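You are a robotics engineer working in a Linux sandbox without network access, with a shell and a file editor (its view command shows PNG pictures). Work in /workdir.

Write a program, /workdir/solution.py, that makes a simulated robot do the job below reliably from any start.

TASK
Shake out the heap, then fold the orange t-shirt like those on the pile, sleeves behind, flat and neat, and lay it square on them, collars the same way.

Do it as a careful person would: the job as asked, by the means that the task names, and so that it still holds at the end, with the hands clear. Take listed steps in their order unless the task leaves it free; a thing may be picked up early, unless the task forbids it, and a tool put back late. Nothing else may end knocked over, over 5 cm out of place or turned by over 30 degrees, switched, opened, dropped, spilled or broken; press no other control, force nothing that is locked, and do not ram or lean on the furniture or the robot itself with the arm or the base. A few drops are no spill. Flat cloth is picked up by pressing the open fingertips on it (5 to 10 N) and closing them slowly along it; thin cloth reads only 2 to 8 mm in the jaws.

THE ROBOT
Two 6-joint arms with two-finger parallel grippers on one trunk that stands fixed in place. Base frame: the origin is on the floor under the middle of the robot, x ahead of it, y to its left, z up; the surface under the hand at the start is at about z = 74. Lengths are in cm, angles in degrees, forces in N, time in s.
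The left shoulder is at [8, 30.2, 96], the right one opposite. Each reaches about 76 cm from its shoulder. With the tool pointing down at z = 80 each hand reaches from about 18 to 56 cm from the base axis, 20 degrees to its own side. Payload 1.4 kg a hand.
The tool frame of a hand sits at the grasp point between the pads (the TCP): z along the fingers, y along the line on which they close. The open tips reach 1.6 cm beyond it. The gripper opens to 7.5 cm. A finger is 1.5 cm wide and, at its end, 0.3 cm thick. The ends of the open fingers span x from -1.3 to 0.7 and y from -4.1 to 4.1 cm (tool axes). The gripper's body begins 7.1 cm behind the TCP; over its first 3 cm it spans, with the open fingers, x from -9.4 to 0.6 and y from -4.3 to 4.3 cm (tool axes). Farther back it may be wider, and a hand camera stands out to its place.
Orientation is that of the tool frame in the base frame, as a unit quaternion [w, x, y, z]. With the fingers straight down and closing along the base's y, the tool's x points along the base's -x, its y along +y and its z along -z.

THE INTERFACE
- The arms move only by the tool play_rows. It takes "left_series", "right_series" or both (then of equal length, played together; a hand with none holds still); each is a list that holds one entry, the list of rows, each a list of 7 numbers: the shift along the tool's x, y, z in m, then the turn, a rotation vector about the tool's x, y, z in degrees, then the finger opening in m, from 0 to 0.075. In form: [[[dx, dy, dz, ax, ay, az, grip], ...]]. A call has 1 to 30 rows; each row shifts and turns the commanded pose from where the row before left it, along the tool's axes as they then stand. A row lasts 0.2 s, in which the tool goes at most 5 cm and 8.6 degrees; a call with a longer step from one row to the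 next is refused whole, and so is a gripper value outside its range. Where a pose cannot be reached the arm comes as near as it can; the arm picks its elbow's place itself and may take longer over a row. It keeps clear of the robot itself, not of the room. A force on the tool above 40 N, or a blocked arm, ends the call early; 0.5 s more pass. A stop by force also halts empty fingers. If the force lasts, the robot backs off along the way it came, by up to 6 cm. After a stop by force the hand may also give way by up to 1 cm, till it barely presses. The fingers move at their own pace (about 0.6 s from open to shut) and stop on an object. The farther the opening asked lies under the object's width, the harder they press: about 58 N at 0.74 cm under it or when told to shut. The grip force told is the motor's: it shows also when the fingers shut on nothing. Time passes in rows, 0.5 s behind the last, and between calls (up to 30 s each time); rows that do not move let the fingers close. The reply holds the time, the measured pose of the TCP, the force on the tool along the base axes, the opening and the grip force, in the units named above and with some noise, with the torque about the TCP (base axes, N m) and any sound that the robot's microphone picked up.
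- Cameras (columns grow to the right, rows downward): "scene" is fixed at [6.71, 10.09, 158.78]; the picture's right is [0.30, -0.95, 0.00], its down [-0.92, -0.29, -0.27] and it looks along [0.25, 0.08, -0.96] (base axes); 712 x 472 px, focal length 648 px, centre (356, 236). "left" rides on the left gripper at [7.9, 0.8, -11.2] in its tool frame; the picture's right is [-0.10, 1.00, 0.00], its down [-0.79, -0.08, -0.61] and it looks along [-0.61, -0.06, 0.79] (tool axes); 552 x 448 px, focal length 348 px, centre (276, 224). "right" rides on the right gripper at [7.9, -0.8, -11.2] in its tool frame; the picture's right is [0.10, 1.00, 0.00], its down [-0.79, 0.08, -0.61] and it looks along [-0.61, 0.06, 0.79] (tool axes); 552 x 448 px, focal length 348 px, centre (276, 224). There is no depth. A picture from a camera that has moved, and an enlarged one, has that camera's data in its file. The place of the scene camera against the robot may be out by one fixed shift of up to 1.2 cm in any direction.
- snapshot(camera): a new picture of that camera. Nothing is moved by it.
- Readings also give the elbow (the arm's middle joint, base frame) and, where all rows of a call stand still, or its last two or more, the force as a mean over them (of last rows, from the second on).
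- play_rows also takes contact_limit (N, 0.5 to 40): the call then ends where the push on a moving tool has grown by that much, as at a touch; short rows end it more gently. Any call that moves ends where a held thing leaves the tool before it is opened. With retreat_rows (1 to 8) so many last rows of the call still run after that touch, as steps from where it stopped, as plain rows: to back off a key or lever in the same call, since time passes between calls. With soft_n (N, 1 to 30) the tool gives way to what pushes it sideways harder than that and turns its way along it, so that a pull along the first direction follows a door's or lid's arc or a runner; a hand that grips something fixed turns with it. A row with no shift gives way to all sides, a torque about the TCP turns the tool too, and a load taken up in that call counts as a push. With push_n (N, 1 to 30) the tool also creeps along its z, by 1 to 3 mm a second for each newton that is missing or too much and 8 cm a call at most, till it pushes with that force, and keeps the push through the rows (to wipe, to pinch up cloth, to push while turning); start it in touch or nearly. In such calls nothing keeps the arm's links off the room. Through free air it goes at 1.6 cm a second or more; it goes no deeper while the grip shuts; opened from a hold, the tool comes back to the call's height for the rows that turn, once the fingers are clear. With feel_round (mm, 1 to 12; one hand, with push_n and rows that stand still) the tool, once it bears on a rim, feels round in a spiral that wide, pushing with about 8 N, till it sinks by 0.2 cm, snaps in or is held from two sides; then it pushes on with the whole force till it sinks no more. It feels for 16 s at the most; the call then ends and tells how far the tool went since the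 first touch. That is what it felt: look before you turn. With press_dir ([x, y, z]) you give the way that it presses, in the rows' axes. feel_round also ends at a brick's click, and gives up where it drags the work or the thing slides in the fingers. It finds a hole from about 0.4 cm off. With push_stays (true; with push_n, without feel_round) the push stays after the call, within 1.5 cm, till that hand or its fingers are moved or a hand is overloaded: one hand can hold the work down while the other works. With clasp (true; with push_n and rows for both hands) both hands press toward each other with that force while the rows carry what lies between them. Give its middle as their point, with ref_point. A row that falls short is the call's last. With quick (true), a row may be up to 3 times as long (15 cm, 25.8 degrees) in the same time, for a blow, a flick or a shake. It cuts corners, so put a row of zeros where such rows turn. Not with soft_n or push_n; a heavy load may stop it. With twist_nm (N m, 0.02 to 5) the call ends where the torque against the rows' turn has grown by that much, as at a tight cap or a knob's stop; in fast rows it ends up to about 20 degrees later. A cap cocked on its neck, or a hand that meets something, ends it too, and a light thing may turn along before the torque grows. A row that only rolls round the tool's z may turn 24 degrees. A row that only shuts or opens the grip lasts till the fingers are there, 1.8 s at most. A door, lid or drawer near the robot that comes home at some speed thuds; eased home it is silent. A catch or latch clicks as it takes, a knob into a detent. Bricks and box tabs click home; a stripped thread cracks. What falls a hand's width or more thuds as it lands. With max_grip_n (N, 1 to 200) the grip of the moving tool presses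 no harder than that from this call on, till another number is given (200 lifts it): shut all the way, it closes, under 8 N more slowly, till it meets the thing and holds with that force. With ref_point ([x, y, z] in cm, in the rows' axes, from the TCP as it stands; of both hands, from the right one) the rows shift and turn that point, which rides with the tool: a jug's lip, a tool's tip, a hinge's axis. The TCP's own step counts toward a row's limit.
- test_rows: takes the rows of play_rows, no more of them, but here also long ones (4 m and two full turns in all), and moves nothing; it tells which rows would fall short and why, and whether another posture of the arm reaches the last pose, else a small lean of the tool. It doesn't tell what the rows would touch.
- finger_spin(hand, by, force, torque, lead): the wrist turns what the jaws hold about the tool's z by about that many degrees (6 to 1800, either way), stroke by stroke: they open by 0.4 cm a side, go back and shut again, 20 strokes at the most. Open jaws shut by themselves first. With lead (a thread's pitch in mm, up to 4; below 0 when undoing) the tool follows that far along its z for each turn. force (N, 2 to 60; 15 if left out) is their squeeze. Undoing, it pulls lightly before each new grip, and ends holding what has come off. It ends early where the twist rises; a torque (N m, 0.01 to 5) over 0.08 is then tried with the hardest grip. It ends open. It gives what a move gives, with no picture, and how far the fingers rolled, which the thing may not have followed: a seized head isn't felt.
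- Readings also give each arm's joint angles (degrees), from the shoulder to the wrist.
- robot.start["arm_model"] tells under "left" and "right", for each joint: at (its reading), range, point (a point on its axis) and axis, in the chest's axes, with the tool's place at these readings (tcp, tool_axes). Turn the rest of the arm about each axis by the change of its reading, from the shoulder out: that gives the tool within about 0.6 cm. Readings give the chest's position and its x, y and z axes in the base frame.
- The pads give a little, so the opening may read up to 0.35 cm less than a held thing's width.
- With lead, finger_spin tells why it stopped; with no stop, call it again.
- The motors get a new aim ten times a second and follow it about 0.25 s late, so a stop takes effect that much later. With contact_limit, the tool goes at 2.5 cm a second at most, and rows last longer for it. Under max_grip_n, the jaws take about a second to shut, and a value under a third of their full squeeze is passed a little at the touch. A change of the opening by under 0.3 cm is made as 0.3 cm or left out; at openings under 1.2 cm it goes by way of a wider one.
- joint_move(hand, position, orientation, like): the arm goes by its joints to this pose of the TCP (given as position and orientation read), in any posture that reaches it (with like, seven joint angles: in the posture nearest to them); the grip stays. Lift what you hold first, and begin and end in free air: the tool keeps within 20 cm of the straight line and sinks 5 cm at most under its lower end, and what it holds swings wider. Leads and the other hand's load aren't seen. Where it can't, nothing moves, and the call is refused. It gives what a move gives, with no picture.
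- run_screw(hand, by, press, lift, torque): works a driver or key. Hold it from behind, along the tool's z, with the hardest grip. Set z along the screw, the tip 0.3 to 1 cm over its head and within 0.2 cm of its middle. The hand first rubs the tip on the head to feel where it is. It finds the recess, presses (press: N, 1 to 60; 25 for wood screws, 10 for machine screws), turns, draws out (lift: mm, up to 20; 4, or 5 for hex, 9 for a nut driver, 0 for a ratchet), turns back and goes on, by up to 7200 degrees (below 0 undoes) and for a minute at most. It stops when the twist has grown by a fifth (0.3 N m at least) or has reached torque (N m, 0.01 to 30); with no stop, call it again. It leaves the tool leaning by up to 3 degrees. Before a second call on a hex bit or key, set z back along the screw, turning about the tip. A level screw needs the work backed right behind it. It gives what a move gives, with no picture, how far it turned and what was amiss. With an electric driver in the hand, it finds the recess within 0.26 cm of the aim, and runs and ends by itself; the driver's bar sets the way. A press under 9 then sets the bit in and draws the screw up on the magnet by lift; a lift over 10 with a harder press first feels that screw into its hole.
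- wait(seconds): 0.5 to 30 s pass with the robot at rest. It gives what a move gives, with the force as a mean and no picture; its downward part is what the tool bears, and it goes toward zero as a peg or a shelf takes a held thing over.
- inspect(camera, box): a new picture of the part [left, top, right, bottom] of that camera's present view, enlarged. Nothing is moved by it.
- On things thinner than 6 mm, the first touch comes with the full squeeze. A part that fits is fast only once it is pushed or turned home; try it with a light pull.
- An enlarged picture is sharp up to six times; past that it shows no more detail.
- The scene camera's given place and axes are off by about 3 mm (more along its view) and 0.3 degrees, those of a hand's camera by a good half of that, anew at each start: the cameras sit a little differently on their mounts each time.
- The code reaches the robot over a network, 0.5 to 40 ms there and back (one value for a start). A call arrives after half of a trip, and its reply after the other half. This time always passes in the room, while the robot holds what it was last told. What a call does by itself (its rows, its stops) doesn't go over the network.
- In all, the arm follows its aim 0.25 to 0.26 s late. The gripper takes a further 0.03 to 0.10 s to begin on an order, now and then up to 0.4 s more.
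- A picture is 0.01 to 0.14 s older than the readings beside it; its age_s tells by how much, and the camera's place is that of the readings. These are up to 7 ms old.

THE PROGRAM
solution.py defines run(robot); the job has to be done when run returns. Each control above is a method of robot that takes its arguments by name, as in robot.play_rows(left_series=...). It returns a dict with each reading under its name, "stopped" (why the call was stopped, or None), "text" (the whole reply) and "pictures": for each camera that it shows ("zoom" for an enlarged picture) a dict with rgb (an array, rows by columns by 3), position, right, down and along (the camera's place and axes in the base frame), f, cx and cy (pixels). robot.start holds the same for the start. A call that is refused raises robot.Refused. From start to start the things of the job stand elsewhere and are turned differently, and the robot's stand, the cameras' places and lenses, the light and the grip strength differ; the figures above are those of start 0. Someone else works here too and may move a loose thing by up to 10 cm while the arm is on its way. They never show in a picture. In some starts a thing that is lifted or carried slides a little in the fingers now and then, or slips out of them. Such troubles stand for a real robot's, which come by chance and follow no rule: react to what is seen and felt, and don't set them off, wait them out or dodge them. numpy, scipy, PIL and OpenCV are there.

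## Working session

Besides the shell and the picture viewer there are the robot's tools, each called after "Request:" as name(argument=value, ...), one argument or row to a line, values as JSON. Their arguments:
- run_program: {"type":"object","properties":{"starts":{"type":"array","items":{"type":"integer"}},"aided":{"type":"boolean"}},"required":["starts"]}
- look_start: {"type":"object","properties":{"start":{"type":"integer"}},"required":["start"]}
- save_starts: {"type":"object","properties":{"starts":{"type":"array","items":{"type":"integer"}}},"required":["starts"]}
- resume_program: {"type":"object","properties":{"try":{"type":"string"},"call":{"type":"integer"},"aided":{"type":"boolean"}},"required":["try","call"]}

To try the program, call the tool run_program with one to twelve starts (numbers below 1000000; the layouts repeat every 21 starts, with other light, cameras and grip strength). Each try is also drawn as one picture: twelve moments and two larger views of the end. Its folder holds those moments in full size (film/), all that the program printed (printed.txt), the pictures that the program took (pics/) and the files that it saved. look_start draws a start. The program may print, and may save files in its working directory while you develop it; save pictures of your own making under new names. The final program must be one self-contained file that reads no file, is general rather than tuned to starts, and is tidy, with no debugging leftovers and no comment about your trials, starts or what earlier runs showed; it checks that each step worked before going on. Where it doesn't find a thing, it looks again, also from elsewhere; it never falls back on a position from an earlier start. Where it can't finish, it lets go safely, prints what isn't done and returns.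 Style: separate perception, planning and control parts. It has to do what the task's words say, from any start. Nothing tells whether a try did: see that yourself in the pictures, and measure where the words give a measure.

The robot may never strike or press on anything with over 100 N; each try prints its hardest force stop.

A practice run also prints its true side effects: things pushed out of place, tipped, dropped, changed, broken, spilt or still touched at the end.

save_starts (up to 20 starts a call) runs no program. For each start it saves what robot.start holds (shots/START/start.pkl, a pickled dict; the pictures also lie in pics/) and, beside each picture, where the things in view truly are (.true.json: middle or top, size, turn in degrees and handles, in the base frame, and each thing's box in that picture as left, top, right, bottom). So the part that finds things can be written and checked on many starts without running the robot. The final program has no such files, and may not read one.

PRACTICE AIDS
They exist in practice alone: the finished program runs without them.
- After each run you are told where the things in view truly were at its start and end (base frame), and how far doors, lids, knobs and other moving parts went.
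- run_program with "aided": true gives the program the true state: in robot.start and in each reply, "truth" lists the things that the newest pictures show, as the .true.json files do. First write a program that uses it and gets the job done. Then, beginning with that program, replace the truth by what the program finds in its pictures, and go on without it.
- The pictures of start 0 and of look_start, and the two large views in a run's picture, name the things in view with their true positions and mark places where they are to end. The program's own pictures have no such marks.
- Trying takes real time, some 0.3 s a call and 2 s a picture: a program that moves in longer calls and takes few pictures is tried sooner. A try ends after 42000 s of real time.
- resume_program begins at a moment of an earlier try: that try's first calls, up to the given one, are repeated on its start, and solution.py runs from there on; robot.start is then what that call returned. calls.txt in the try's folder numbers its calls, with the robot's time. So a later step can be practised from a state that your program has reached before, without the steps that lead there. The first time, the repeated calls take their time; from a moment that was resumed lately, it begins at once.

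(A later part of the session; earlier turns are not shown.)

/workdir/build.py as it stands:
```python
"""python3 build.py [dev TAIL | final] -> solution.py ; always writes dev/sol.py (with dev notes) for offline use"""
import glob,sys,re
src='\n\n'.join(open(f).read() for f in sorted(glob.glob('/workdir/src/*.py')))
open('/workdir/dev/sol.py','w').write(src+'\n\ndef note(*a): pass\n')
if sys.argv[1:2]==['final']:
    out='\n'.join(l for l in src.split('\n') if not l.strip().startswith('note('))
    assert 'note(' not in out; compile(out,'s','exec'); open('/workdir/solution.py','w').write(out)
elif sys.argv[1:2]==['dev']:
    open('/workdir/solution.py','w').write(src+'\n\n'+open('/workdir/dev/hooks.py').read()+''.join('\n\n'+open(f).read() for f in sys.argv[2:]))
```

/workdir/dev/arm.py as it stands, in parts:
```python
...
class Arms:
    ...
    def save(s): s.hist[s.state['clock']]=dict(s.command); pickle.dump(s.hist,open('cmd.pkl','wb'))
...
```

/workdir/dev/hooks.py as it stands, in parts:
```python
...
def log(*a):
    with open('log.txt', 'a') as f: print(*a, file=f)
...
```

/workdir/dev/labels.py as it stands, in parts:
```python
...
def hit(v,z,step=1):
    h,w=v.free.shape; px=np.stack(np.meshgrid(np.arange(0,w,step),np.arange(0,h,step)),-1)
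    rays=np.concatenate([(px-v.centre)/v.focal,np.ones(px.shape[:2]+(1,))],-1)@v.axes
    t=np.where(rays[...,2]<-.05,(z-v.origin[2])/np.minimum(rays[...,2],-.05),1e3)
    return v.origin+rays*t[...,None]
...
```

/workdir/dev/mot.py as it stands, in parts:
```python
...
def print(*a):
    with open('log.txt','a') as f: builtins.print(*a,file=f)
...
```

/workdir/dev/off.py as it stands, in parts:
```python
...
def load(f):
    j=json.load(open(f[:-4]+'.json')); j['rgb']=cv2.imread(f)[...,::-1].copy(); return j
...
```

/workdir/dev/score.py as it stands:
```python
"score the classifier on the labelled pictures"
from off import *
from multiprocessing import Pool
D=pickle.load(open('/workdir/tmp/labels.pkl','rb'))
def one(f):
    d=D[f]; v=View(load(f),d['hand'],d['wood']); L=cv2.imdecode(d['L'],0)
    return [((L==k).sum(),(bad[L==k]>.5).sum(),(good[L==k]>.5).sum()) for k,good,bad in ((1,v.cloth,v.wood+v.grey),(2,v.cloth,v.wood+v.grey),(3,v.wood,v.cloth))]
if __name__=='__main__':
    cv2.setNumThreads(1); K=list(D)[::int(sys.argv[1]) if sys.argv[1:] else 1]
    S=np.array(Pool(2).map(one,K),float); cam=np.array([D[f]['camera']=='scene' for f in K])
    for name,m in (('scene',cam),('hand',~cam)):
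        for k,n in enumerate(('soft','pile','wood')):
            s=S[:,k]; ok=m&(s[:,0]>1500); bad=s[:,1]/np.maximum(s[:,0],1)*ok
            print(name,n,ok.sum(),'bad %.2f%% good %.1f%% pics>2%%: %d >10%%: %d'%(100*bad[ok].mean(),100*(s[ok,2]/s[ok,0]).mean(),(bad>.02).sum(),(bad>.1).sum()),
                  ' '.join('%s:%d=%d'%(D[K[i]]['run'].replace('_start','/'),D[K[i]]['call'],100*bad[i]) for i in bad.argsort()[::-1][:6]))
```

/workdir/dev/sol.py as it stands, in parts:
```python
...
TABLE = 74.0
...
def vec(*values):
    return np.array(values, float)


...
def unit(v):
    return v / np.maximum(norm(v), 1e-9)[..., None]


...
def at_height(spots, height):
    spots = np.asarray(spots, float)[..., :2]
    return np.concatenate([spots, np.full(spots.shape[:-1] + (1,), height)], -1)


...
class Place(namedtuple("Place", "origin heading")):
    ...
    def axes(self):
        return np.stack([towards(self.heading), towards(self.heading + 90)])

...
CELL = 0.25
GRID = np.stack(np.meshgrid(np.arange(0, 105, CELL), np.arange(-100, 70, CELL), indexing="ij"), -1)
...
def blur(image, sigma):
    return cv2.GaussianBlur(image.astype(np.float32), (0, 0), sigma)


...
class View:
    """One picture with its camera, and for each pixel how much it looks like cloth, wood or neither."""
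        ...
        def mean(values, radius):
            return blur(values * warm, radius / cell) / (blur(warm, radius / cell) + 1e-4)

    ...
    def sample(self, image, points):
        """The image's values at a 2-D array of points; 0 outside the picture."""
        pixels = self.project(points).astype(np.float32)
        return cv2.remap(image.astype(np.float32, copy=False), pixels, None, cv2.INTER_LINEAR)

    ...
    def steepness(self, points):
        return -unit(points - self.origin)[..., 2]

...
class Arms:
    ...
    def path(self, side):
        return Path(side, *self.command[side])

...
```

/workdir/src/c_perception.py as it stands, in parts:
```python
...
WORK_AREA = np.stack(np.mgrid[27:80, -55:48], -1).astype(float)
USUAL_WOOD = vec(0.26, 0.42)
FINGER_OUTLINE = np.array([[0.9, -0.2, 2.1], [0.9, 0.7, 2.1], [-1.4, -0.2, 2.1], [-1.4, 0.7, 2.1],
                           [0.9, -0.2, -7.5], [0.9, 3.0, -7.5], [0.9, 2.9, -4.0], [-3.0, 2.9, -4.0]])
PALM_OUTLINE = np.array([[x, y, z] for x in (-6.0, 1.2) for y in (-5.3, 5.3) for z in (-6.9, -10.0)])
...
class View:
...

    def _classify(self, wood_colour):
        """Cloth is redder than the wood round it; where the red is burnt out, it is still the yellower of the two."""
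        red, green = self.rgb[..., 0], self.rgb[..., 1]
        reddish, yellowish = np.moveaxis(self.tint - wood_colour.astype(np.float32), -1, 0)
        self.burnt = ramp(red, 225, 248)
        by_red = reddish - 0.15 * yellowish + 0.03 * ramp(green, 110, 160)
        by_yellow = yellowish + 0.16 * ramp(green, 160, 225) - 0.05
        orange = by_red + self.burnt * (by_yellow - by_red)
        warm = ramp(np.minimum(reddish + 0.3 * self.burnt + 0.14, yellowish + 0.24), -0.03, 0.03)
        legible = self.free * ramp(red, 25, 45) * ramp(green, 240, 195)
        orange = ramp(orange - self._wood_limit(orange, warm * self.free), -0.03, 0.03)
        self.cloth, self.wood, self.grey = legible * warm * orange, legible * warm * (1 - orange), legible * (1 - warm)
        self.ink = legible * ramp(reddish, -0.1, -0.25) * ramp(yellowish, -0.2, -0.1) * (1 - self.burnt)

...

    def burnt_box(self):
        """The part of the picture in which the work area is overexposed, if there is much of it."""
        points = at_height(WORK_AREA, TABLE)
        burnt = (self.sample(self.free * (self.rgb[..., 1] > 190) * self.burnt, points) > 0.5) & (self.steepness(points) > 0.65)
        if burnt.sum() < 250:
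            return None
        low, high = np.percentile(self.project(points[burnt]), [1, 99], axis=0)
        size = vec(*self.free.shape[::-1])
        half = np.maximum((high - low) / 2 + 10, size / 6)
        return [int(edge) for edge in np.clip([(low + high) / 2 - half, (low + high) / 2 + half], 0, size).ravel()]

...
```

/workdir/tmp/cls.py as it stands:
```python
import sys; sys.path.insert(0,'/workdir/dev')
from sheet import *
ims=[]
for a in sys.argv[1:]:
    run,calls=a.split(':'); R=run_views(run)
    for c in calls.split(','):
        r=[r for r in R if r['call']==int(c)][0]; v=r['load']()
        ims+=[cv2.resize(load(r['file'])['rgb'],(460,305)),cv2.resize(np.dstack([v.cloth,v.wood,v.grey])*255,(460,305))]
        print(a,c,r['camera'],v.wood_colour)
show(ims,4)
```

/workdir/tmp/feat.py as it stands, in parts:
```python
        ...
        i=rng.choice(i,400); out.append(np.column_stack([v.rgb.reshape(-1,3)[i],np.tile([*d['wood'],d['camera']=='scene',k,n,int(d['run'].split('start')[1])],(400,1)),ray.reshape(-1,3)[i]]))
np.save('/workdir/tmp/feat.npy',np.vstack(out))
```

```bash
cd /workdir; cat dev/labels.py; cat dev/off.py; ls -la tmp/feat.npy tmp/labels.pkl; python3 -c "
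import numpy as np
F=np.load('tmp/feat.npy'); print(F.shape,F.dtype); print(np.unique(F[:,6],return_counts=True)); print(len(np.unique(F[:,7])), len(np.unique(F[:,8])))
"; grep -l "feat.npy" tmp/*.py dev/*.py
```

```text
"label maps (1 soft cloth, 2 pile cloth, 3 wood) for the pictures of dev runs -> tmp/labels.pkl"
from sheet import *
def hit(v,z,step=1):
    h,w=v.free.shape; px=np.stack(np.meshgrid(np.arange(0,w,step),np.arange(0,h,step)),-1)
    rays=np.concatenate([(px-v.centre)/v.focal,np.ones(px.shape[:2]+(1,))],-1)@v.axes
    t=np.where(rays[...,2]<-.05,(z-v.origin[2])/np.minimum(rays[...,2],-.05),1e3)
    return v.origin+rays*t[...,None]
def poly_dist(P,pts):
    H=cv2.convexHull(np.float32(pts))[:,0]; d=np.full(P.shape[:2],-1e9); c=H.mean(0)
    for a,b in zip(H,np.roll(H,-1,0)):
        n=unit(vec(b[1]-a[1],a[0]-b[0])); n=n*np.sign(n@(a-c)); d=np.maximum(d,(P[...,:2]-a)@n)
    return d
def label(r,v,pile,edge):
    t=shirt_truth(r); L=np.zeros(v.free.shape,'u1'); P=hit(v,74.3); m=1.0 if v.hand is None else 2.5
    ok=(v.steepness(P)>.5)&(cv2.erode(v.free,np.ones((15,15)))>.9)
    for s in SIDES:
        B=arm_balls(s,*r['poses'][s]); occ=np.zeros(L.shape,'u1')
        for k,(b,rad) in enumerate(zip(B,ARM_RADII)):
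            d=(b-v.origin)@v.axes[2]
            if s==r['camera'] and k<11 or d<3: continue
            cv2.circle(occ,tuple(np.clip(v.project(b),-5e3,5e3).astype(int).tolist()),int(v.focal*(rad+4)/d),1,-1)
        ok&=occ==0
    if t and t['top_z']>90: return L
    off=v.off_pile(P,pile,BOARD_SIZE,TABLE,PILE_TOP+3)>m+1.5
    d=np.full(L.shape,99.)
    if t:
        pts=np.array(t['corners']+t['own_corners']+[t['neck']])[:,:2]
        d=np.minimum(poly_dist(P,pts),poly_dist(hit(v,t['top_z']),pts))
    L[ok&off&(d>3.5+m)&(P[...,0]>edge+m+1.5)&(P[...,0]<edge+66-m)&(P[...,1]<50-m)&(P[...,1]>-58+m)]=3
    Q=hit(v,PILE_TOP); u,w=np.moveaxis(pile.local(Q),-1,0)
    L[ok&(pile.outside(Q,FOLDED_SIZE)<-m-1)&(u<10)&~((np.abs(w)<8.5+m)&(u<1+m))&(d>5)]=2
    if t and t['lies_open']>.44 and t['top_z']<81 and ('spread' in r['who'] or 'fold_across' in r['who'] or 'locate_top' in r['who'] or 'side_line' in r['who']):
        oc=np.array(t['own_corners'])[:,:2]; neck=vec(*t['neck'][:2]); flat=norm(oc[:2].mean(0)-neck)>45
        F=Place(neck,bearing(oc[:2].mean(0)-neck) if flat else 142.); u,w=np.moveaxis(F.local(P),-1,0)
        inside=poly_dist(P,np.vstack([oc[:2],F.spot(10,19),F.spot(10,-19)]))<-m+.5 if flat else (u>9+m)&(u<32-m)&(np.abs(w)<20-m)
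        L[ok&inside&(d<-m)&off&~((np.abs(w)<9+m)&(u>13-m)&(u<33+m))]=1
    return L
if __name__=='__main__':
    out=pickle.load(open('/workdir/tmp/labels.pkl','rb')) if os.path.exists('/workdir/tmp/labels.pkl') else {}
    for pre in sys.argv[1:]:
        for d in sorted(glob.glob(f'/workdir/runs/{pre}_start*')):
            run=os.path.basename(d); s=int(run.split('start')[1])
            if s%21==12: continue
            R=run_views(run); pile=true_pile(s); edge=next((r['state']['job'].get('edge') for r in R if r['state']['job'].get('edge')),None)
            if not edge: continue
            for r in R:
                T=[x for x in r['truth'] or [] if x['name']=='shirt board' or x['name'].startswith('folded')]
                if T: pile=Place(vec(*T[0]['centre'][:2]),T[0]['yaw']+90)
                if r['truth'] is None or r['wood'] is None: continue
                v=r['load'](); L=label(r,v,pile,edge)
                if (L>0).sum()>3000: out[r['file']]=dict(hand=r['hand'],wood=r['wood'],camera=r['camera'],zoom=r['zoom'],who=r['who'],run=run,call=r['call'],L=cv2.imencode('.png',L)[1])
    pickle.dump(out,open('/workdir/tmp/labels.pkl','wb')); print(len(out))
import sys,json,glob,pickle,os,time; sys.path.insert(0,'/workdir/dev')
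from sol import *
np.set_printoptions(suppress=True,precision=1,linewidth=200)
CAM={LEFT:(vec(7.9,.8,-11.2),np.array([[-.1,.995,0],[-.79,-.08,-.61],[-.61,-.06,.79]])),RIGHT:(vec(7.9,-.8,-11.2),np.array([[.1,.995,0],[-.79,.08,-.61],[-.61,.06,.79]]))}
def load(f):
    j=json.load(open(f[:-4]+'.json')); j['rgb']=cv2.imread(f)[...,::-1].copy(); return j
def view(f,gap=0.0,side=None,wood=None):
    p=load(f); side=side or next((a for a in SIDES if f.endswith(a+'.png')),None)
    if side is None: return View(p,None,wood)
    A=np.array([p['right'],p['down'],p['along']]); U,_,V=np.linalg.svd(A.T@CAM[side][1]); F=U@V
    return View(p,(vec(*p['position'])-F@CAM[side][0],F,gap),wood)
def paint(v):
    c=v.cloth[...,None]*vec(255,80,0)+v.wood[...,None]*vec(60,160,60)+v.grey[...,None]*vec(110,110,130)+v.ink[...,None]*vec(-100,140,120)
    return np.clip(c,0,255).astype('u1')
def show(ims,cols,w=None,out='/workdir/tmp/m.png'):
    h=max(i.shape[0] for i in ims); W=max(i.shape[1] for i in ims); T=[]
    for i in ims:
        i=np.clip(i,0,255).astype('u1'); c=np.zeros((h,W,3),'u1'); c[:i.shape[0],:i.shape[1]]=i if i.ndim==3 else i[...,None]; T.append(c if w is None else cv2.resize(c,(w,int(h*w/W)),interpolation=cv2.INTER_AREA))
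    while len(T)%cols: T.append(T[0]*0)
    cv2.imwrite(out,np.vstack([np.hstack(T[k:k+cols]) for k in range(0,len(T),cols)])[...,::-1])
def truth(s):
    "things by name for a layout"
    out={}
    for k in (s,s%21,s%21+21):
        for f in sorted(glob.glob(f'/workdir/shots/{k}/pics/*.true.json')):
            for t in json.load(open(f))['things']:
                n=t['name']+(' low' if t['name'].startswith('folded') and t['centre'][2]<77 else ''); out.setdefault(n,t)
    return out
def true_pile(s):
    T=truth(s); t=T.get('folded orange t-shirt') or T.get('shirt board')
    return None if t is None else Place(vec(*t['centre'][:2]),t['yaw']+90)
def true_pile(s):
    T=truth(s); t=T.get('folded orange t-shirt') or T.get('shirt board')
    for f in [] if t else glob.glob('/workdir/runs/030_start*/data.pkl'):
        if int(f.split('start')[1].split('/')[0])%21==s%21:
            for e in pickle.load(open(f,'rb')):
                if e[0]=='truth':
                    for x in e[2] or []:
                        if x['name'].startswith('folded') and x['centre'][2]>77: t=t or x
    return None if t is None else Place(vec(*t['centre'][:2]),t['yaw']+90)
def run_views(run):
    "the Views of a dev run, with their records"
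    out=[]
    R=pickle.load(open(f'/workdir/runs/{run}/views.pkl','rb')); F=sorted(glob.glob(f'/workdir/runs/{run}/pics/*.png'))
    for r,f in zip(R,F[len(F)-len(R):]):
        assert f.endswith(('zoom' if r['zoom'] else r['camera'])+'.png'),f
        r['load']=(lambda f=f,r=r,wood='run': View(load(f),r['hand'],r['wood'] if isinstance(wood,str) else wood)); r['file']=f; out.append(r)
    return out
-rw-r--r-- 1 agent agent 43353728 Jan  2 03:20 tmp/feat.npy
-rw-r--r-- 1 agent agent  2328406 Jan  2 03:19 tmp/labels.pkl
(451600, 12) float64
(array([1., 2., 3.]), array([ 42400, 150000, 259200]))
679 24
tmp/feat.py
tmp/plot.py
```

```bash
cd /workdir; cat tmp/feat.py; python3 -c "import sklearn" ; cat > tmp/fit1.py <<'E'
import numpy as np, pickle
from scipy.optimize import minimize
np.set_printoptions(suppress=True,precision=2,linewidth=200)
F=np.load('/workdir/tmp/feat.npy')
def ramp(v,a,b): return np.clip((v-a)/(b-a),0,1)
R,G,B=F[:,:3].T; l=np.log(F[:,:3]+14); red=l[:,0]-l[:,1]-F[:,3]; yel=l[:,1]-l[:,2]-F[:,4]
burnt=ramp(R,225,248); warm=ramp(np.minimum(red+.3*burnt+.14,yel+.24),-.03,.03); leg=ramp(R,25,45)*ramp(G,240,195)
ok=(warm>.5)&(leg>.5); y=(F[:,6]<3); sc=F[:,5]>0
w=np.zeros(len(F))
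for s in (0,1):
    for k,wt in ((1,1),(2,.5),(3,1.5)):
        m=ok&(sc==s)&(F[:,6]==k); w[m]=wt/m.sum()
def report(z,name):
    out=name
    for s in (1,0):
        for k in (1,2,3):
            m=ok&(sc==s)&(F[:,6]==k); bad=(z[m]>0)!=y[m]; pics=F[m,7].astype(int); per=np.bincount(pics,bad)/np.maximum(np.bincount(pics),1)
            out+=f" | {'sh'[1-s]}{k} {100*bad.mean():.2f}% n>5%:{(per>.05).sum()}"
    print(out)
def fit(X,name,rob=0.02):
    Xo,yo,wo=X[ok],np.where(y[ok],1.,-1.),w[ok]; wo=wo/wo.sum()
    def f(p):
        m=yo*(Xo@p); s=1/(1+np.exp(-np.clip(m,-40,40))); q=rob+(1-rob)*s
        return -(wo*np.log(q)).sum()+2e-6*p@p, -(wo*(1-rob)*s*(1-s)/q*yo)@Xo+4e-6*p
    p=minimize(f,np.zeros(X.shape[1]),jac=True,method='L-BFGS-B').x
    report(X@p,name); return p
if __name__=='__main__':
    by_red=red-.15*yel+.03*ramp(G,110,160); by_y=yel+.16*ramp(G,160,225)-.05; o=by_red+burnt*(by_y-by_red)
    for t in (.08,.1,.12): report(o-t,f'old {t}')
    one=np.ones(len(F))
    for knots in ((40,140,200),(40,110,160,210),(30,80,130,170,210)):
        H=np.stack([np.interp(G,knots,e) for e in np.eye(len(knots))],1)
        p=fit(np.hstack([H*red[:,None],H*yel[:,None],H]),f'G{knots}'); print(p.reshape(3,-1))
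        p=fit(np.hstack([H*red[:,None],H*yel[:,None],H,burnt[:,None]]),f'G{knots}+b'); print(p[:-1].reshape(3,-1),p[-1])
        p=fit(np.hstack([H*red[:,None],H*yel[:,None],H,F[:,3:5]-(.26,.42),F[:,5:6]]),f'G{knots}+wood'); print(p[:-3].reshape(3,-1),p[-3:])
E
time python3 tmp/fit1.py
```

```text
import sys; sys.path.insert(0,'/workdir/dev')
from labels import *
D=pickle.load(open('/workdir/tmp/labels.pkl','rb')); rng=np.random.default_rng(0); out=[]
View._classify=lambda s,w:None
for n,(f,d) in enumerate(D.items()):
    v=View(load(f),d['hand'],d['wood']); L=cv2.imdecode(d['L'],0); P=hit(v,74.3); ray=unit(P-v.origin)
    for k in (1,2,3):
        i=np.flatnonzero(L==k)
        if len(i)<500: continue
        i=rng.choice(i,400); out.append(np.column_stack([v.rgb.reshape(-1,3)[i],np.tile([*d['wood'],d['camera']=='scene',k,n,int(d['run'].split('start')[1])],(400,1)),ray.reshape(-1,3)[i]]))
np.save('/workdir/tmp/feat.npy',np.vstack(out))
old 0.08 | s1 0.29% n>5%:0 | s2 9.97% n>5%:62 | s3 0.57% n>5%:9 | h1 3.17% n>5%:15 | h2 4.08% n>5%:9 | h3 1.22% n>5%:7
old 0.1 | s1 0.60% n>5%:0 | s2 12.92% n>5%:81 | s3 0.45% n>5%:9 | h1 4.06% n>5%:17 | h2 6.68% n>5%:14 | h3 0.50% n>5%:3
old 0.12 | s1 1.55% n>5%:8 | s2 19.04% n>5%:120 | s3 0.42% n>5%:8 | h1 6.67% n>5%:23 | h2 10.83% n>5%:21 | h3 0.12% n>5%:1
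G(40, 140, 200) | s1 0.40% n>5%:0 | s2 2.92% n>5%:35 | s3 0.73% n>5%:16 | h1 1.54% n>5%:6 | h2 2.22% n>5%:6 | h3 1.48% n>5%:10
[[ 27.73  58.02  -6.29]
 [-15.97  24.43  43.38]
 [ -0.24  -8.93   0.52]]
G(40, 140, 200)+b | s1 0.39% n>5%:0 | s2 3.64% n>5%:44 | s3 0.71% n>5%:14 | h1 1.51% n>5%:6 | h2 1.26% n>5%:4 | h3 1.66% n>5%:11
[[ 28.26  56.38  -6.51]
 [-16.23  23.79  41.31]
 [ -0.34  -8.62  -2.04]] 3.0131264410974223
G(40, 140, 200)+wood | s1 0.41% n>5%:1 | s2 2.83% n>5%:38 | s3 0.70% n>5%:11 | h1 1.77% n>5%:8 | h2 1.03% n>5%:6 | h3 1.40% n>5%:12
[[ 28.35  57.53  -4.42]
 [-14.96  25.79  40.43]
 [  0.09  -8.54   0.94]] [ 5.25 11.63 -0.41]
G(40, 110, 160, 210) | s1 0.44% n>5%:1 | s2 3.60% n>5%:41 | s3 0.76% n>5%:19 | h1 1.56% n>5%:5 | h2 1.66% n>5%:5 | h3 1.14% n>5%:9
[[ 16.29  58.54  26.61 -10.21]
 [ -7.55  10.45  32.74  40.05]
 [  1.57  -8.27  -4.59   0.88]]
G(40, 110, 160, 210)+b | s1 0.42% n>5%:1 | s2 4.99% n>5%:44 | s3 0.72% n>5%:14 | h1 1.51% n>5%:5 | h2 0.84% n>5%:3 | h3 1.27% n>5%:10
[[ 16.27  59.05  25.16 -13.43]
 [ -7.99  10.47  29.3   35.72]
 [  1.52  -8.23  -4.52  -3.33]] 3.829877484875183
G(40, 110, 160, 210)+wood | s1 0.41% n>5%:1 | s2 2.78% n>5%:33 | s3 0.77% n>5%:14 | h1 1.70% n>5%:7 | h2 0.97% n>5%:6 | h3 1.05% n>5%:8
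[[17.66 58.83 27.72 -5.69]
 [-7.75 11.7  31.56 36.92]
 [ 1.71 -7.93 -4.28  1.33]] [ 6.94 10.1  -0.09]
G(30, 80, 130, 170, 210) | s1 0.41% n>5%:0 | s2 3.44% n>5%:40 | s3 0.75% n>5%:18 | h1 1.59% n>5%:6 | h2 1.64% n>5%:6 | h3 1.20% n>5%:9
[[ 4.22 44.91 51.62 11.72 -8.95]
 [-2.75  2.69 14.39 37.36 37.43]
 [ 4.59 -5.41 -6.9  -3.5   0.78]]
G(30, 80, 130, 170, 210)+b | s1 0.40% n>5%:0 | s2 4.88% n>5%:46 | s3 0.71% n>5%:14 | h1 1.55% n>5%:7 | h2 0.84% n>5%:4 | h3 1.37% n>5%:10
[[  4.01  45.6   50.15  10.04 -12.16]
 [ -2.66   2.1   14.81  32.15  33.44]
 [  4.69  -5.5   -6.63  -4.1   -3.5 ]] 3.8763510701427273
G(30, 80, 130, 170, 210)+wood | s1 0.39% n>5%:0 | s2 2.69% n>5%:33 | s3 0.76% n>5%:14 | h1 1.80% n>5%:8 | h2 1.04% n>5%:6 | h3 1.09% n>5%:8
[[ 4.38 46.76 49.41 14.05 -4.1 ]
 [-3.33  3.75 15.82 34.89 34.75]
 [ 5.08 -5.36 -6.3  -3.28  1.36]] [ 7.19 10.11 -0.12]Traceback (most recent call last):
  File "<string>", line 1, in <module>
    import sklearn
ModuleNotFoundError: No module named 'sklearn'

real	0m11.155s
user	0m21.093s
sys	0m0.253s
```

```bash
cd /workdir; ls runs/*/views.pkl | cut -d/ -f2 | cut -d_ -f1 | uniq -c; ls shots | wc -l; ls shots | tr '\n' ' '; cat dev/sheet.py
```

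```text
     12 031
      8 032
      8 033
      8 034
      8 035
      8 036
      8 037
     12 038
      1 039
      1 040
     12 041
     12 042
40
0 1 10 11 12 13 14 15 16 17 18 19 2 20 21 22 23 24 25 26 27 28 29 3 30 31 32 33 34 35 36 37 38 39 4 5 6 7 8 9 "python3 dev/sheet.py WHO RUN... : top views of the scene pictures taken in WHO"
from off import *
def ortho(v,z=74.6,x=(12,95),y=(-30,62),s=3.3):
    P=at_height(np.stack(np.meshgrid(np.arange(x[1],x[0],-1/s),np.arange(y[1],y[0],-1/s),indexing='ij'),-1),z)
    im=np.ascontiguousarray(v.sample(v.rgb,P).clip(0,255).astype('u1'))
    return im,(lambda p:(int(round((y[1]-p[1])*s)),int(round((x[1]-p[0])*s))))
def shirt_truth(r): return next((t for t in r['truth'] or [] if t['name']=='orange t-shirt'),None)
def groups(run,who):
    R=run_views(run); out=[]
    for k,r in enumerate(R):
        if r['camera']=='scene' and not r['zoom'] and any(w in r['who'] for w in who.split(',')):
            out.append([r]+([R[k+1]] if k+1<len(R) and R[k+1]['zoom'] else []))
    return out
def pile_of(r): return Place(*r['state']['job']['pile'][1:])
if __name__=='__main__':
    ims=[]
    for run in sys.argv[2:]:
        for g in groups(run,sys.argv[1]):
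            V=[r['load']() for r in g]; im,px=ortho(V[0]); t=shirt_truth(g[0])
            try:
                o=Outline(V,pile_of(g[0]))
                for p in o.rim[::3]: cv2.circle(im,px(p),0,(0,255,255),-1)
            except Trouble: pass
            if t:
                for k,c in enumerate(t['own_corners']+[t['neck']]):
                    q=V[0].through(vec(*c)[None],74.6)[0]; cv2.circle(im,px(q),3,[(0,0,255),(0,160,255),(0,160,0),(0,255,0),(255,255,255)][k],-1)
            cv2.putText(im,run.split('start')[1]+' #%d'%g[0]['call'],(4,14),0,.5,(255,255,255),1); ims.append(im)
    show(ims,min(6,len(ims)))
def loc(r,P,z,u=(-8,42),w=(-32,32),s=9):
    v=r['load'](); raw=load(r['file'])['rgb']
    G=np.stack(np.meshgrid(np.arange(u[1],u[0],-1/s),np.arange(w[1],w[0],-1/s),indexing='ij'),-1)
    im=np.ascontiguousarray(v.sample(np.float32(raw),at_height(P.origin+G@P.axes,z)).clip(0,255).astype('u1'))
    return im,(lambda a,b:(int(round((w[1]-b)*s)),int(round((u[1]-a)*s))))
def on_pile(r,P=None,s=9,z=79.8):
    P=P or pile_of(r); im,px=loc(r,P,z,(-25,25),(-22,22),s)
    cv2.rectangle(im,px(18.6,14.3),px(-18.6,-14.3),(0,255,255),1); return im
```

```bash
cd /workdir; python3 - <<'E'
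import pickle,glob
for r in ('031','032','033','034','035','036','037','038'):
    fs=sorted(glob.glob(f'runs/{r}_start*/views.pkl'))
    R=pickle.load(open(fs[0],'rb')); print(r,[f.split('start')[1].split('/')[0] for f in fs],list(R[0].keys()),R[0]['truth'] is not None)
E
cd dev; time python3 labels.py 038 037 036 035 034 2>&1 | tail -3
```

```text
031 ['0', '1', '10', '16', '17', '18', '19', '20', '26', '3', '6', '9'] ['call', 'camera', 'zoom', 'who', 'hand', 'wood', 'truth', 'poses', 'state'] True
032 ['0', '1', '10', '18', '19', '26', '3', '9'] ['call', 'camera', 'zoom', 'who', 'hand', 'wood', 'truth', 'poses', 'state'] True
033 ['0', '1', '10', '18', '19', '3', '7', '9'] ['call', 'camera', 'zoom', 'who', 'hand', 'wood', 'truth', 'poses', 'state'] True
034 ['0', '1', '10', '18', '19', '3', '7', '9'] ['call', 'camera', 'zoom', 'who', 'hand', 'wood', 'truth', 'poses', 'state'] True
035 ['1', '19', '22', '24', '28', '3', '40', '7'] ['call', 'camera', 'zoom', 'who', 'hand', 'wood', 'truth', 'poses', 'state'] True
036 ['0', '1', '16', '17', '18', '19', '20', '6'] ['call', 'camera', 'zoom', 'who', 'hand', 'wood', 'truth', 'poses', 'state'] True
037 ['21', '22', '27', '30', '31', '37', '39', '40'] ['call', 'camera', 'zoom', 'who', 'hand', 'wood', 'truth', 'poses', 'state'] True
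038 ['42', '43', '45', '47', '48', '49', '51', '53', '55', '58', '60', '61'] ['call', 'camera', 'zoom', 'who', 'hand', 'wood', 'truth', 'poses', 'state'] True
    assert f.endswith(('zoom' if r['zoom'] else r['camera'])+'.png'),f
           ~~~~~~~~~~^^^^^^^^^^^^^^^^^^^^^^^^^^^^^^^^^^^^^^^^^^^^^^^
AssertionError: /workdir/runs/035_start1/pics/006_zoom.png
real	0m41.349s
user	0m40.104s
sys	0m0.817s
```

```bash
cd /workdir/dev; time python3 labels.py 038 037 036 031 2>&1 | tail -3; cd ..; sed -i 's/i=rng.choice(i,400); out.append(np.column_stack(\[v.rgb.reshape(-1,3)\[i\],np.tile(\(.*\),(400,1))/i=rng.choice(i,250); out.append(np.column_stack([v.rgb.reshape(-1,3)[i],np.tile(\1,(250,1))/' tmp/feat.py; time python3 tmp/feat.py; python3 tmp/fit1.py
```

```text
823
old 0.08 | s1 0.35% n>5%:0 | s2 8.33% n>5%:69 | s3 0.52% n>5%:12 | h1 3.03% n>5%:13 | h2 3.29% n>5%:9 | h3 1.06% n>5%:8
old 0.1 | s1 0.69% n>5%:0 | s2 11.01% n>5%:89 | s3 0.41% n>5%:12 | h1 3.82% n>5%:16 | h2 5.42% n>5%:15 | h3 0.47% n>5%:4
old 0.12 | s1 1.76% n>5%:10 | s2 16.46% n>5%:142 | s3 0.39% n>5%:11 | h1 6.46% n>5%:21 | h2 9.45% n>5%:25 | h3 0.16% n>5%:2
G(40, 140, 200) | s1 0.46% n>5%:1 | s2 2.70% n>5%:40 | s3 0.69% n>5%:17 | h1 1.57% n>5%:6 | h2 2.02% n>5%:6 | h3 1.27% n>5%:13
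[[ 28.45  58.04  -6.02]
 [-16.31  24.64  41.98]
 [ -0.36  -8.83   0.28]]
G(40, 140, 200)+b | s1 0.44% n>5%:0 | s2 3.43% n>5%:42 | s3 0.73% n>5%:21 | h1 1.56% n>5%:6 | h2 1.25% n>5%:4 | h3 1.38% n>5%:14
[[ 28.83  56.62  -6.34]
 [-16.35  23.92  39.83]
 [ -0.46  -8.53  -1.98]] 2.602144965289611
G(40, 140, 200)+wood | s1 0.47% n>5%:0 | s2 2.62% n>5%:41 | s3 0.68% n>5%:15 | h1 1.65% n>5%:6 | h2 0.96% n>5%:5 | h3 1.27% n>5%:15
[[ 28.69  57.37  -4.75]
 [-15.09  25.26  40.51]
 [ -0.02  -8.38   0.67]] [ 7.    8.88 -0.45]
G(40, 110, 160, 210) | s1 0.49% n>5%:1 | s2 4.17% n>5%:47 | s3 0.70% n>5%:20 | h1 1.56% n>5%:5 | h2 1.63% n>5%:6 | h3 1.08% n>5%:13
[[16.46 59.34 27.43 -7.73]
 [-8.3  10.02 32.08 37.96]
 [ 1.4  -8.16 -4.62  0.74]]
G(40, 110, 160, 210)+b | s1 0.48% n>5%:1 | s2 4.67% n>5%:48 | s3 0.72% n>5%:21 | h1 1.51% n>5%:6 | h2 0.84% n>5%:3 | h3 1.17% n>5%:13
[[ 16.51  59.08  25.99 -12.89]
 [ -8.26  11.24  28.44  34.54]
 [  1.37  -8.18  -4.49  -3.19]] 3.4293358120451733
G(40, 110, 160, 210)+wood | s1 0.44% n>5%:0 | s2 3.15% n>5%:41 | s3 0.74% n>5%:18 | h1 1.65% n>5%:4 | h2 0.93% n>5%:6 | h3 0.97% n>5%:13
[[17.85 59.03 27.64 -5.39]
 [-7.88 11.07 31.19 36.16]
 [ 1.58 -7.81 -4.25  1.06]] [ 8.54  7.8  -0.15]
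G(30, 80, 130, 170, 210) | s1 0.45% n>5%:1 | s2 3.78% n>5%:46 | s3 0.71% n>5%:18 | h1 1.54% n>5%:6 | h2 1.64% n>5%:6 | h3 1.14% n>5%:12
[[ 4.02 45.   51.39 13.21 -8.25]
 [-3.08  3.19 13.95 36.15 36.21]
 [ 4.44 -5.41 -6.71 -3.56  0.58]]
G(30, 80, 130, 170, 210)+b | s1 0.44% n>5%:0 | s2 4.54% n>5%:49 | s3 0.74% n>5%:18 | h1 1.51% n>5%:7 | h2 0.81% n>5%:3 | h3 1.25% n>5%:13
[[  3.86  45.72  50.29  11.24 -12.03]
 [ -3.01   2.67  14.84  31.37  32.57]
 [  4.48  -5.5   -6.54  -4.07  -3.38]] 3.4937270415461747
G(30, 80, 130, 170, 210)+wood | s1 0.44% n>5%:0 | s2 3.05% n>5%:41 | s3 0.72% n>5%:15 | h1 1.66% n>5%:5 | h2 0.99% n>5%:6 | h3 1.01% n>5%:13
[[ 4.38 46.13 49.29 14.58 -4.52]
 [-3.44  3.74 15.21 34.69 34.91]
 [ 4.82 -5.25 -6.19 -3.3   1.08]] [ 9.18  6.81 -0.18]
real	0m44.082s
user	0m42.686s
sys	0m0.978s

real	0m28.888s
user	0m27.676s
sys	0m1.128s
```

```bash
cd /workdir; cp -r src src_042; python3 - <<'E'
import re
p='src/c_perception.py'; s=open(p).read()
a=s.index('    def _classify'); b=s.index('    def burnt_box')
s=s[:a]+'''    def _classify(self, wood_colour):
        """In the shade cloth is redder than wood; in bright light, where the red burns out, it is the yellower of the two."""
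        red, green = self.rgb[..., 0], self.rgb[..., 1]
        reddish, yellowish = np.moveaxis(self.tint - wood_colour.astype(np.float32), -1, 0)
        by_red, by_yellow, bias = (np.float32(np.interp(green, (40, 140, 200), weights)) for weights in ORANGE_WEIGHTS)
        orange = ramp(by_red * reddish + by_yellow * yellowish + bias + 8 * float((wood_colour - USUAL_WOOD).sum()), -1.5, 1.5)
        self.burnt = ramp(red, 225, 248)
        warm = ramp(np.minimum(reddish + 0.3 * self.burnt + 0.14, yellowish + 0.24), -0.03, 0.03)
        legible = self.free * ramp(red, 25, 45) * ramp(green, 240, 195)
        self.cloth, self.wood, self.grey = legible * warm * orange, legible * warm * (1 - orange), legible * (1 - warm)

'''+s[b:]
s=s.replace("USUAL_WOOD = vec(0.26, 0.42)\n","USUAL_WOOD = vec(0.26, 0.42)\nORANGE_WEIGHTS = [(28.5, 57.5, -5.0), (-15.0, 25.0, 40.5), (-0.3, -8.7, 0.3)]  # at dark, middling and bright green values\n")
open(p,'w').write(s)
E
grep -n "\.ink" src/*.py dev/*.py; sed -i 's/+v.ink\[...,None\]\*vec(-100,140,120)//' dev/off.py; python3 build.py; cd dev; time python3 score.py 2
```

```text
dev/off.py:13:    c=v.cloth[...,None]*vec(255,80,0)+v.wood[...,None]*vec(60,160,60)+v.grey[...,None]*vec(110,110,130)+v.ink[...,None]*vec(-100,140,120)
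dev/sol.py:333:        self.ink = legible * ramp(reddish, -0.1, -0.25) * ramp(yellowish, -0.2, -0.1) * (1 - self.burnt)
scene soft 24 bad 0.57% good 99.4% pics>2%: 2 >10%: 0 041/74:84=5 042/78:111=4 042/84:64=1 042/85:71=1 042/77:97=0 042/85:141=0
scene pile 173 bad 1.55% good 97.0% pics>2%: 36 >10%: 3 042/81:205=44 042/84:159=31 042/87:90=25 041/65:40=8 042/81:130=7 042/81:44=7
scene wood 271 bad 0.70% good 98.2% pics>2%: 24 >10%: 4 042/87:90=23 042/81:205=20 042/80:3=15 042/84:159=12 041/71:98=8 038/55:57=7
hand soft 27 bad 1.91% good 97.9% pics>2%: 7 >10%: 1 042/84:69=11 042/86:190=9 042/85:77=8 042/83:67=7 042/85:145=3 042/78:119=3
hand pile 43 bad 1.47% good 98.2% pics>2%: 6 >10%: 2 042/80:6=30 042/79:189=12 041/66:5=6 042/81:176=4 041/65:6=3 038/58:80=2
hand wood 121 bad 0.87% good 86.5% pics>2%: 8 >10%: 3 042/81:208=29 042/77:101=22 038/55:61=15 042/79:217=7 042/79:205=6 038/45:5=4
real	0m7.552s
user	0m10.595s
sys	0m3.447s
```

```bash
cd /workdir; rm -f tmp/m.png; python3 tmp/cls.py 042_start80:3,6 042_start77:101 038_start55:57,61 041_start71:98 042_start84:69 042_start86:190
```

```text
042_start80:3,6 3 scene [0.3 0.4]
042_start80:3,6 6 right [0.3 0.5]
042_start77:101 101 right [0.2 0.4]
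038_start55:57,61 57 scene [0.3 0.5]
038_start55:57,61 61 right [0.2 0.4]
041_start71:98 98 scene [0.3 0.5]
042_start84:69 69 right [0.2 0.3]
042_start86:190 190 left [0.3 0.4]
```

View /workdir/tmp/m.png

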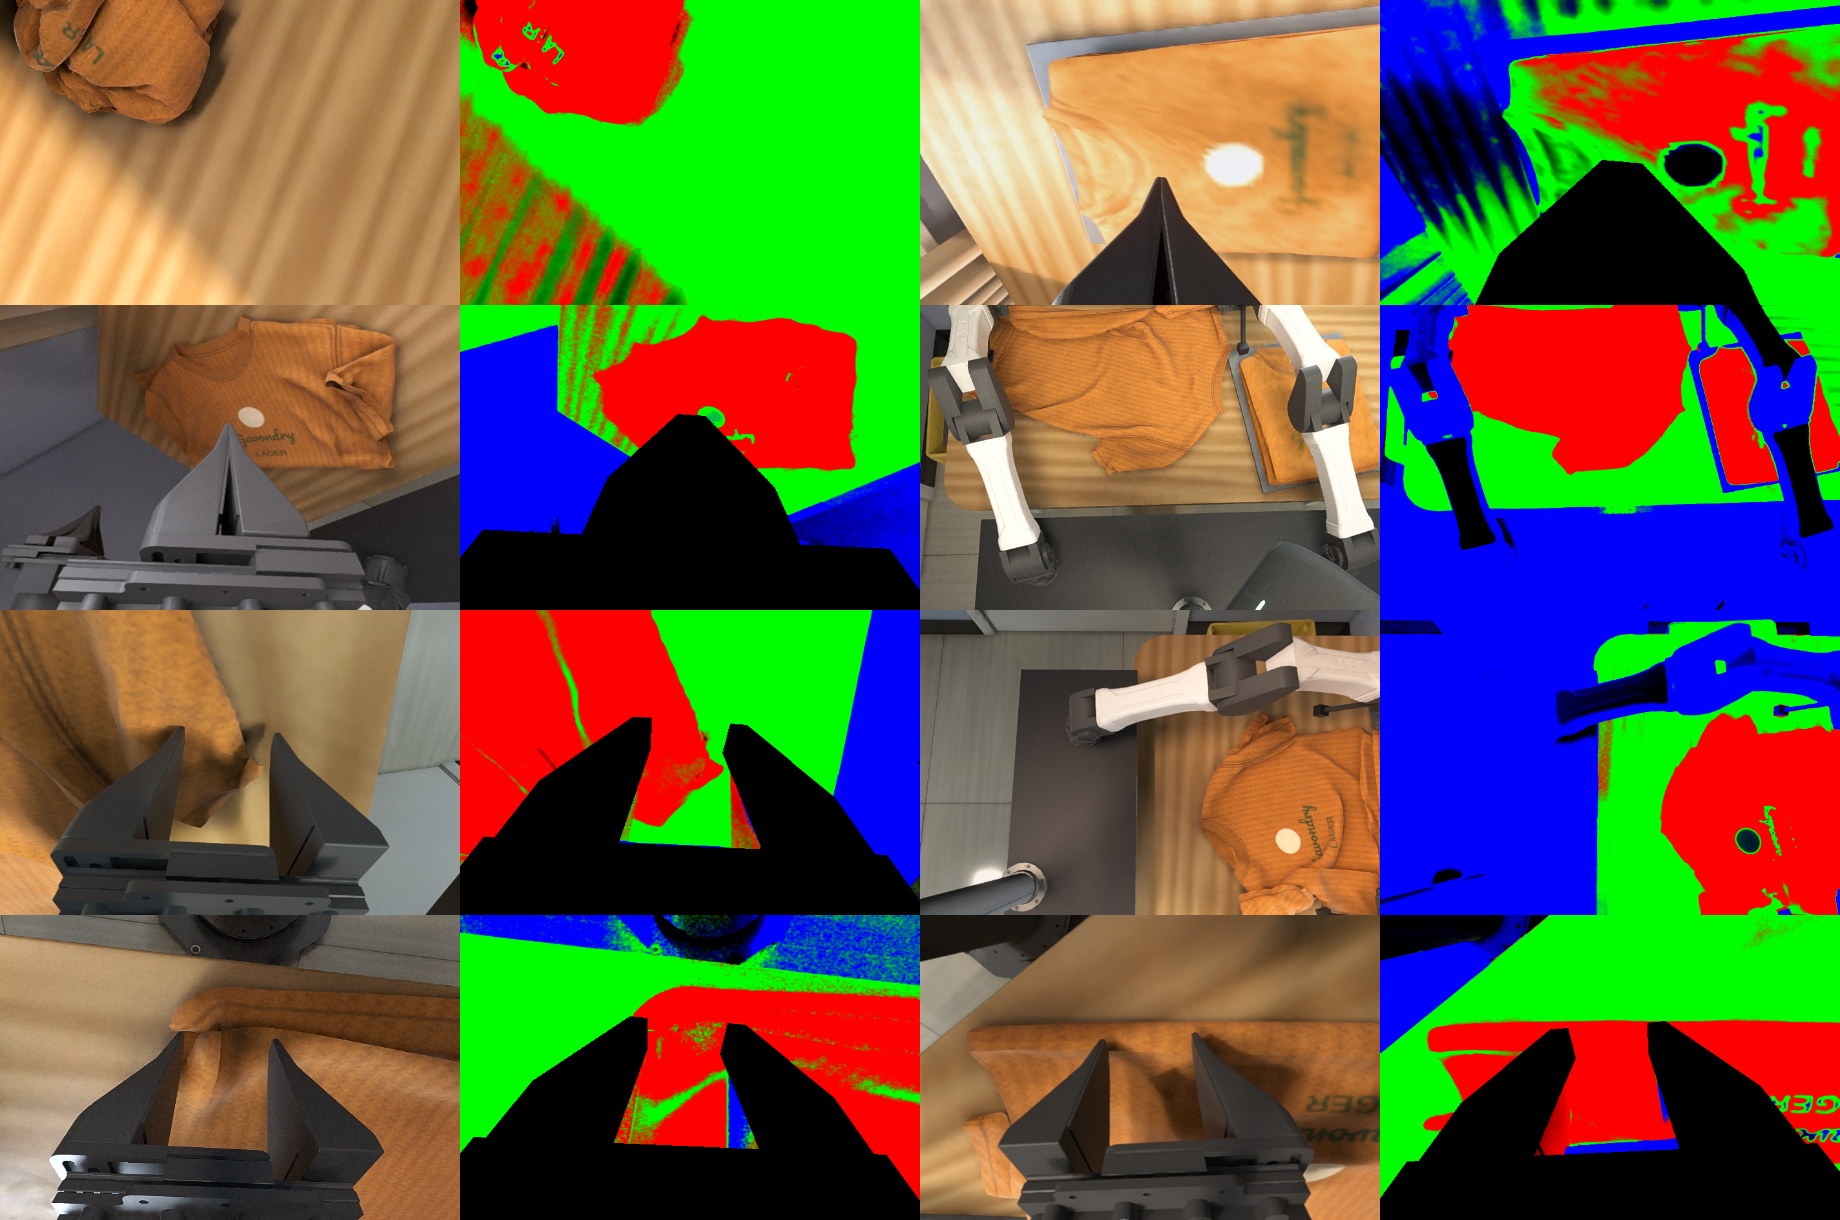

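```bash
cd /workdir; cat > tmp/feat2.py <<'E'
import sys; sys.path.insert(0,'/workdir/dev')
from labels import *
from multiprocessing import Pool
D=pickle.load(open('/workdir/tmp/labels.pkl','rb'))
def grains(self):
    points, cell = at_height(GRID[::2, ::2], TABLE), 2 * CELL
    warm = (self.sample(self.cloth+self.wood, points) > 0.3) * (self.steepness(points) > 0.45)
    blue = self.sample(np.log(blur(self.rgb[..., 2], 1.0) + 14), points)
    def mean(values, radius):
        return blur(values * warm, radius / cell) / (blur(warm, radius / cell) + 1e-4)
    dx, dy = np.gradient(mean(blue, 0.5) - mean(blue, 1.3))
    out=[]
    for fl,rad in ((.012,2.),(.012,3.5),(.006,2.)):
        scale = 1 / np.maximum(dx ** 2 + dy ** 2, fl ** 2)
        out+=[mean(scale * (dx ** 2 - dy ** 2), rad), mean(scale * 2 * dx * dy, rad)]
    out.append(np.sqrt(mean(dx**2+dy**2,1.5)))
    corners = np.float32([[0, 0], [1, 0], [1, 1], [0, 1]]) * 40 + (160, 120)
    spots = points[corners[:, 1].astype(int), corners[:, 0].astype(int)]
    local = (spots - self.origin) @ self.axes.T
    mapping = cv2.getPerspectiveTransform(np.float32(corners), np.float32(self.centre + self.focal * local[:, :2] / local[:, 2:]))
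    return np.dstack([cv2.warpPerspective(np.float32(o), mapping, self.free.shape[::-1]) for o in out])
def one(a):
    n,f=a; d=D[f]; rng=np.random.default_rng(n); out=[np.zeros((0,19),'f')]
    v=View(load(f),d['hand'],d['wood']); L=cv2.imdecode(d['L'],0); P=hit(v,74.3); ray=unit(P-v.origin); G=grains(v)
    for k in (1,2,3):
        i=np.flatnonzero(L==k)
        if len(i)<500: continue
        i=rng.choice(i,250); out.append(np.float32(np.column_stack([v.rgb.reshape(-1,3)[i],np.tile([*d['wood'],d['camera']=='scene',k,n,int(d['run'].split('start')[1])],(250,1)),ray.reshape(-1,3)[i],G.reshape(-1,7)[i]])))
    return np.vstack(out)
if __name__=='__main__':
    cv2.setNumThreads(1); np.save('/workdir/tmp/feat.npy',np.vstack(Pool(2).map(one,list(enumerate(D)))).astype(float))
E
time python3 tmp/feat2.py; cat > tmp/fit2.py <<'E'
from fit1 import *
for s in np.unique(F[:,8]):
    m=ok&(F[:,8]==s)&(F[:,6]==3)&sc
    a,b=F[m,12].mean(),F[m,13].mean(); print(int(s),'%.0f %.2f'%(np.degrees(np.arctan2(b,a))/2,np.hypot(a,b)),end=' | ')
print()
knots=(40,140,200); H=np.stack([np.interp(G,knots,e) for e in np.eye(3)],1); X=np.hstack([H*red[:,None],H*yel[:,None],H,(F[:,3:5]-(.26,.42)).sum(1,keepdims=True)])
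fit(X,'base')
for name,g in (('hyp2',np.hypot(F[:,12],F[:,13])),('x2',F[:,12]),('hyp3.5',np.hypot(F[:,14],F[:,15])),('x3.5',F[:,14]),('x.006',F[:,16]),('rx3.5',ramp(F[:,14],.1,.7)),('rx2',ramp(F[:,12],.2,.8))):
    p=fit(np.hstack([X,g[:,None]]),name); print(p)
    p=fit(np.hstack([X,H*g[:,None]]),name+'H'); print(p)
E
cd tmp; python3 fit2.py
```

```text
42 -5 0.76 | 43 -5 0.80 | 45 -5 0.75 | 47 -5 0.78 | 48 -4 0.77 | 49 -4 0.80 | 51 -4 0.77 | 53 -4 0.74 | 55 -4 0.76 | 58 -5 0.79 | 60 -4 0.78 | 61 -5 0.74 | 63 -5 0.75 | 64 -5 0.71 | 65 -5 0.77 | 66 -5 0.77 | 67 -5 0.73 | 68 -5 0.72 | 69 -5 0.78 | 70 -4 0.79 | 71 -5 0.79 | 72 -4 0.70 | 73 -5 0.76 | 74 -5 0.75 | 76 -5 0.77 | 77 -5 0.76 | 78 -5 0.77 | 79 -5 0.78 | 80 -5 0.77 | 81 -5 0.77 | 82 -5 0.75 | 83 -4 0.78 | 84 -5 0.76 | 85 -4 0.76 | 86 -5 0.77 | 87 -5 0.78 | 
base | s1 0.33% n>5%:0 | s2 2.21% n>5%:42 | s3 0.89% n>5%:18 | h1 1.84% n>5%:9 | h2 1.17% n>5%:6 | h3 1.22% n>5%:14
hyp2 | s1 0.34% n>5%:0 | s2 1.57% n>5%:10 | s3 0.64% n>5%:13 | h1 1.52% n>5%:3 | h2 0.62% n>5%:2 | h3 0.60% n>5%:10
[ 24.61  49.62   4.74 -14.46  25.28  27.44   4.53  -3.11   4.42   7.7   -8.1 ]
hyp2H | s1 0.34% n>5%:0 | s2 1.52% n>5%:10 | s3 0.64% n>5%:13 | h1 1.43% n>5%:5 | h2 0.57% n>5%:2 | h3 0.54% n>5%:9
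[ 24.81  49.36   5.34 -13.92  24.28  27.86   2.65  -2.52   5.35   7.48  -4.87  -9.   -10.33]
x2 | s1 0.45% n>5%:0 | s2 1.64% n>5%:13 | s3 0.58% n>5%:13 | h1 0.96% n>5%:6 | h2 0.26% n>5%:3 | h3 0.39% n>5%:6
[18.98 41.82  3.69  4.42 22.31 20.75  2.05 -1.62  3.43  6.97 -9.21]
x2H | s1 0.50% n>5%:1 | s2 1.67% n>5%:14 | s3 0.56% n>5%:13 | h1 0.88% n>5%:2 | h2 0.25% n>5%:2 | h3 0.32% n>5%:5
[ 20.57  41.17   5.14   7.35  19.16  21.25   2.73  -2.63   4.19   6.93 -12.13  -6.11 -11.51]
hyp3.5 | s1 0.25% n>5%:0 | s2 1.47% n>5%:10 | s3 0.60% n>5%:13 | h1 1.36% n>5%:4 | h2 0.36% n>5%:3 | h3 0.53% n>5%:11
[ 21.    45.3    4.14 -11.19  23.94  24.97   5.83  -1.12   5.31   7.93 -11.34]
hyp3.5H | s1 0.24% n>5%:0 | s2 1.47% n>5%:10 | s3 0.59% n>5%:13 | h1 1.32% n>5%:4 | h2 0.37% n>5%:3 | h3 0.50% n>5%:11
[ 21.36  45.2    4.21 -11.39  23.43  25.26   4.72  -1.09   5.52   7.66  -9.23 -11.35 -11.88]
x3.5 | s1 0.35% n>5%:1 | s2 1.49% n>5%:10 | s3 0.53% n>5%:13 | h1 0.89% n>5%:4 | h2 0.11% n>5%:0 | h3 0.44% n>5%:8
[ 17.26  38.25   2.71   5.75  22.14  17.64   2.98  -0.57   3.75   7.52 -11.19]
x3.5H | s1 0.34% n>5%:1 | s2 1.49% n>5%:10 | s3 0.53% n>5%:13 | h1 0.81% n>5%:3 | h2 0.10% n>5%:0 | h3 0.35% n>5%:8
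[ 18.63  37.4    3.97   8.52  19.4   17.77   3.7   -1.72   4.5    7.13 -14.26  -7.68 -13.67]
x.006 | s1 0.48% n>5%:1 | s2 1.62% n>5%:12 | s3 0.58% n>5%:13 | h1 0.98% n>5%:5 | h2 0.25% n>5%:3 | h3 0.40% n>5%:6
[19.05 42.04  3.61  4.04 22.36 20.6   2.04 -1.67  3.39  7.1  -8.85]
x.006H | s1 0.53% n>5%:1 | s2 1.65% n>5%:13 | s3 0.56% n>5%:13 | h1 0.87% n>5%:2 | h2 0.26% n>5%:2 | h3 0.34% n>5%:5
[ 20.71  41.42   5.19   7.27  19.13  21.13   2.75  -2.67   4.23   7.23 -11.8   -5.85 -11.27]
rx3.5 | s1 0.42% n>5%:0 | s2 1.45% n>5%:10 | s3 0.56% n>5%:13 | h1 0.79% n>5%:2 | h2 0.10% n>5%:0 | h3 0.51% n>5%:11
[16.33 39.49  2.88  1.59 24.21 18.12  3.71 -1.38  3.33  7.01 -8.14]
rx3.5H | s1 0.48% n>5%:1 | s2 1.44% n>5%:10 | s3 0.56% n>5%:13 | h1 0.74% n>5%:3 | h2 0.09% n>5%:0 | h3 0.41% n>5%:8
[ 17.98  38.78   4.73   6.26  20.39  18.39   5.04  -2.45   4.06   7.17 -11.96  -5.18 -10.39]
rx2 | s1 0.47% n>5%:0 | s2 1.54% n>5%:10 | s3 0.63% n>5%:13 | h1 0.92% n>5%:5 | h2 0.20% n>5%:0 | h3 0.51% n>5%:7
[18.22 44.55  2.99 -3.26 25.47 22.6   2.33 -3.48  2.59  7.01 -6.8 ]
rx2H | s1 0.59% n>5%:1 | s2 1.60% n>5%:11 | s3 0.62% n>5%:13 | h1 0.84% n>5%:1 | h2 0.19% n>5%:0 | h3 0.45% n>5%:6
[ 19.22  43.77   6.46  -0.45  21.8   22.93   2.97  -4.24   3.49   7.25  -9.43  -3.94 -10.56]
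real	0m39.109s
user	1m3.407s
sys	0m10.881s
```

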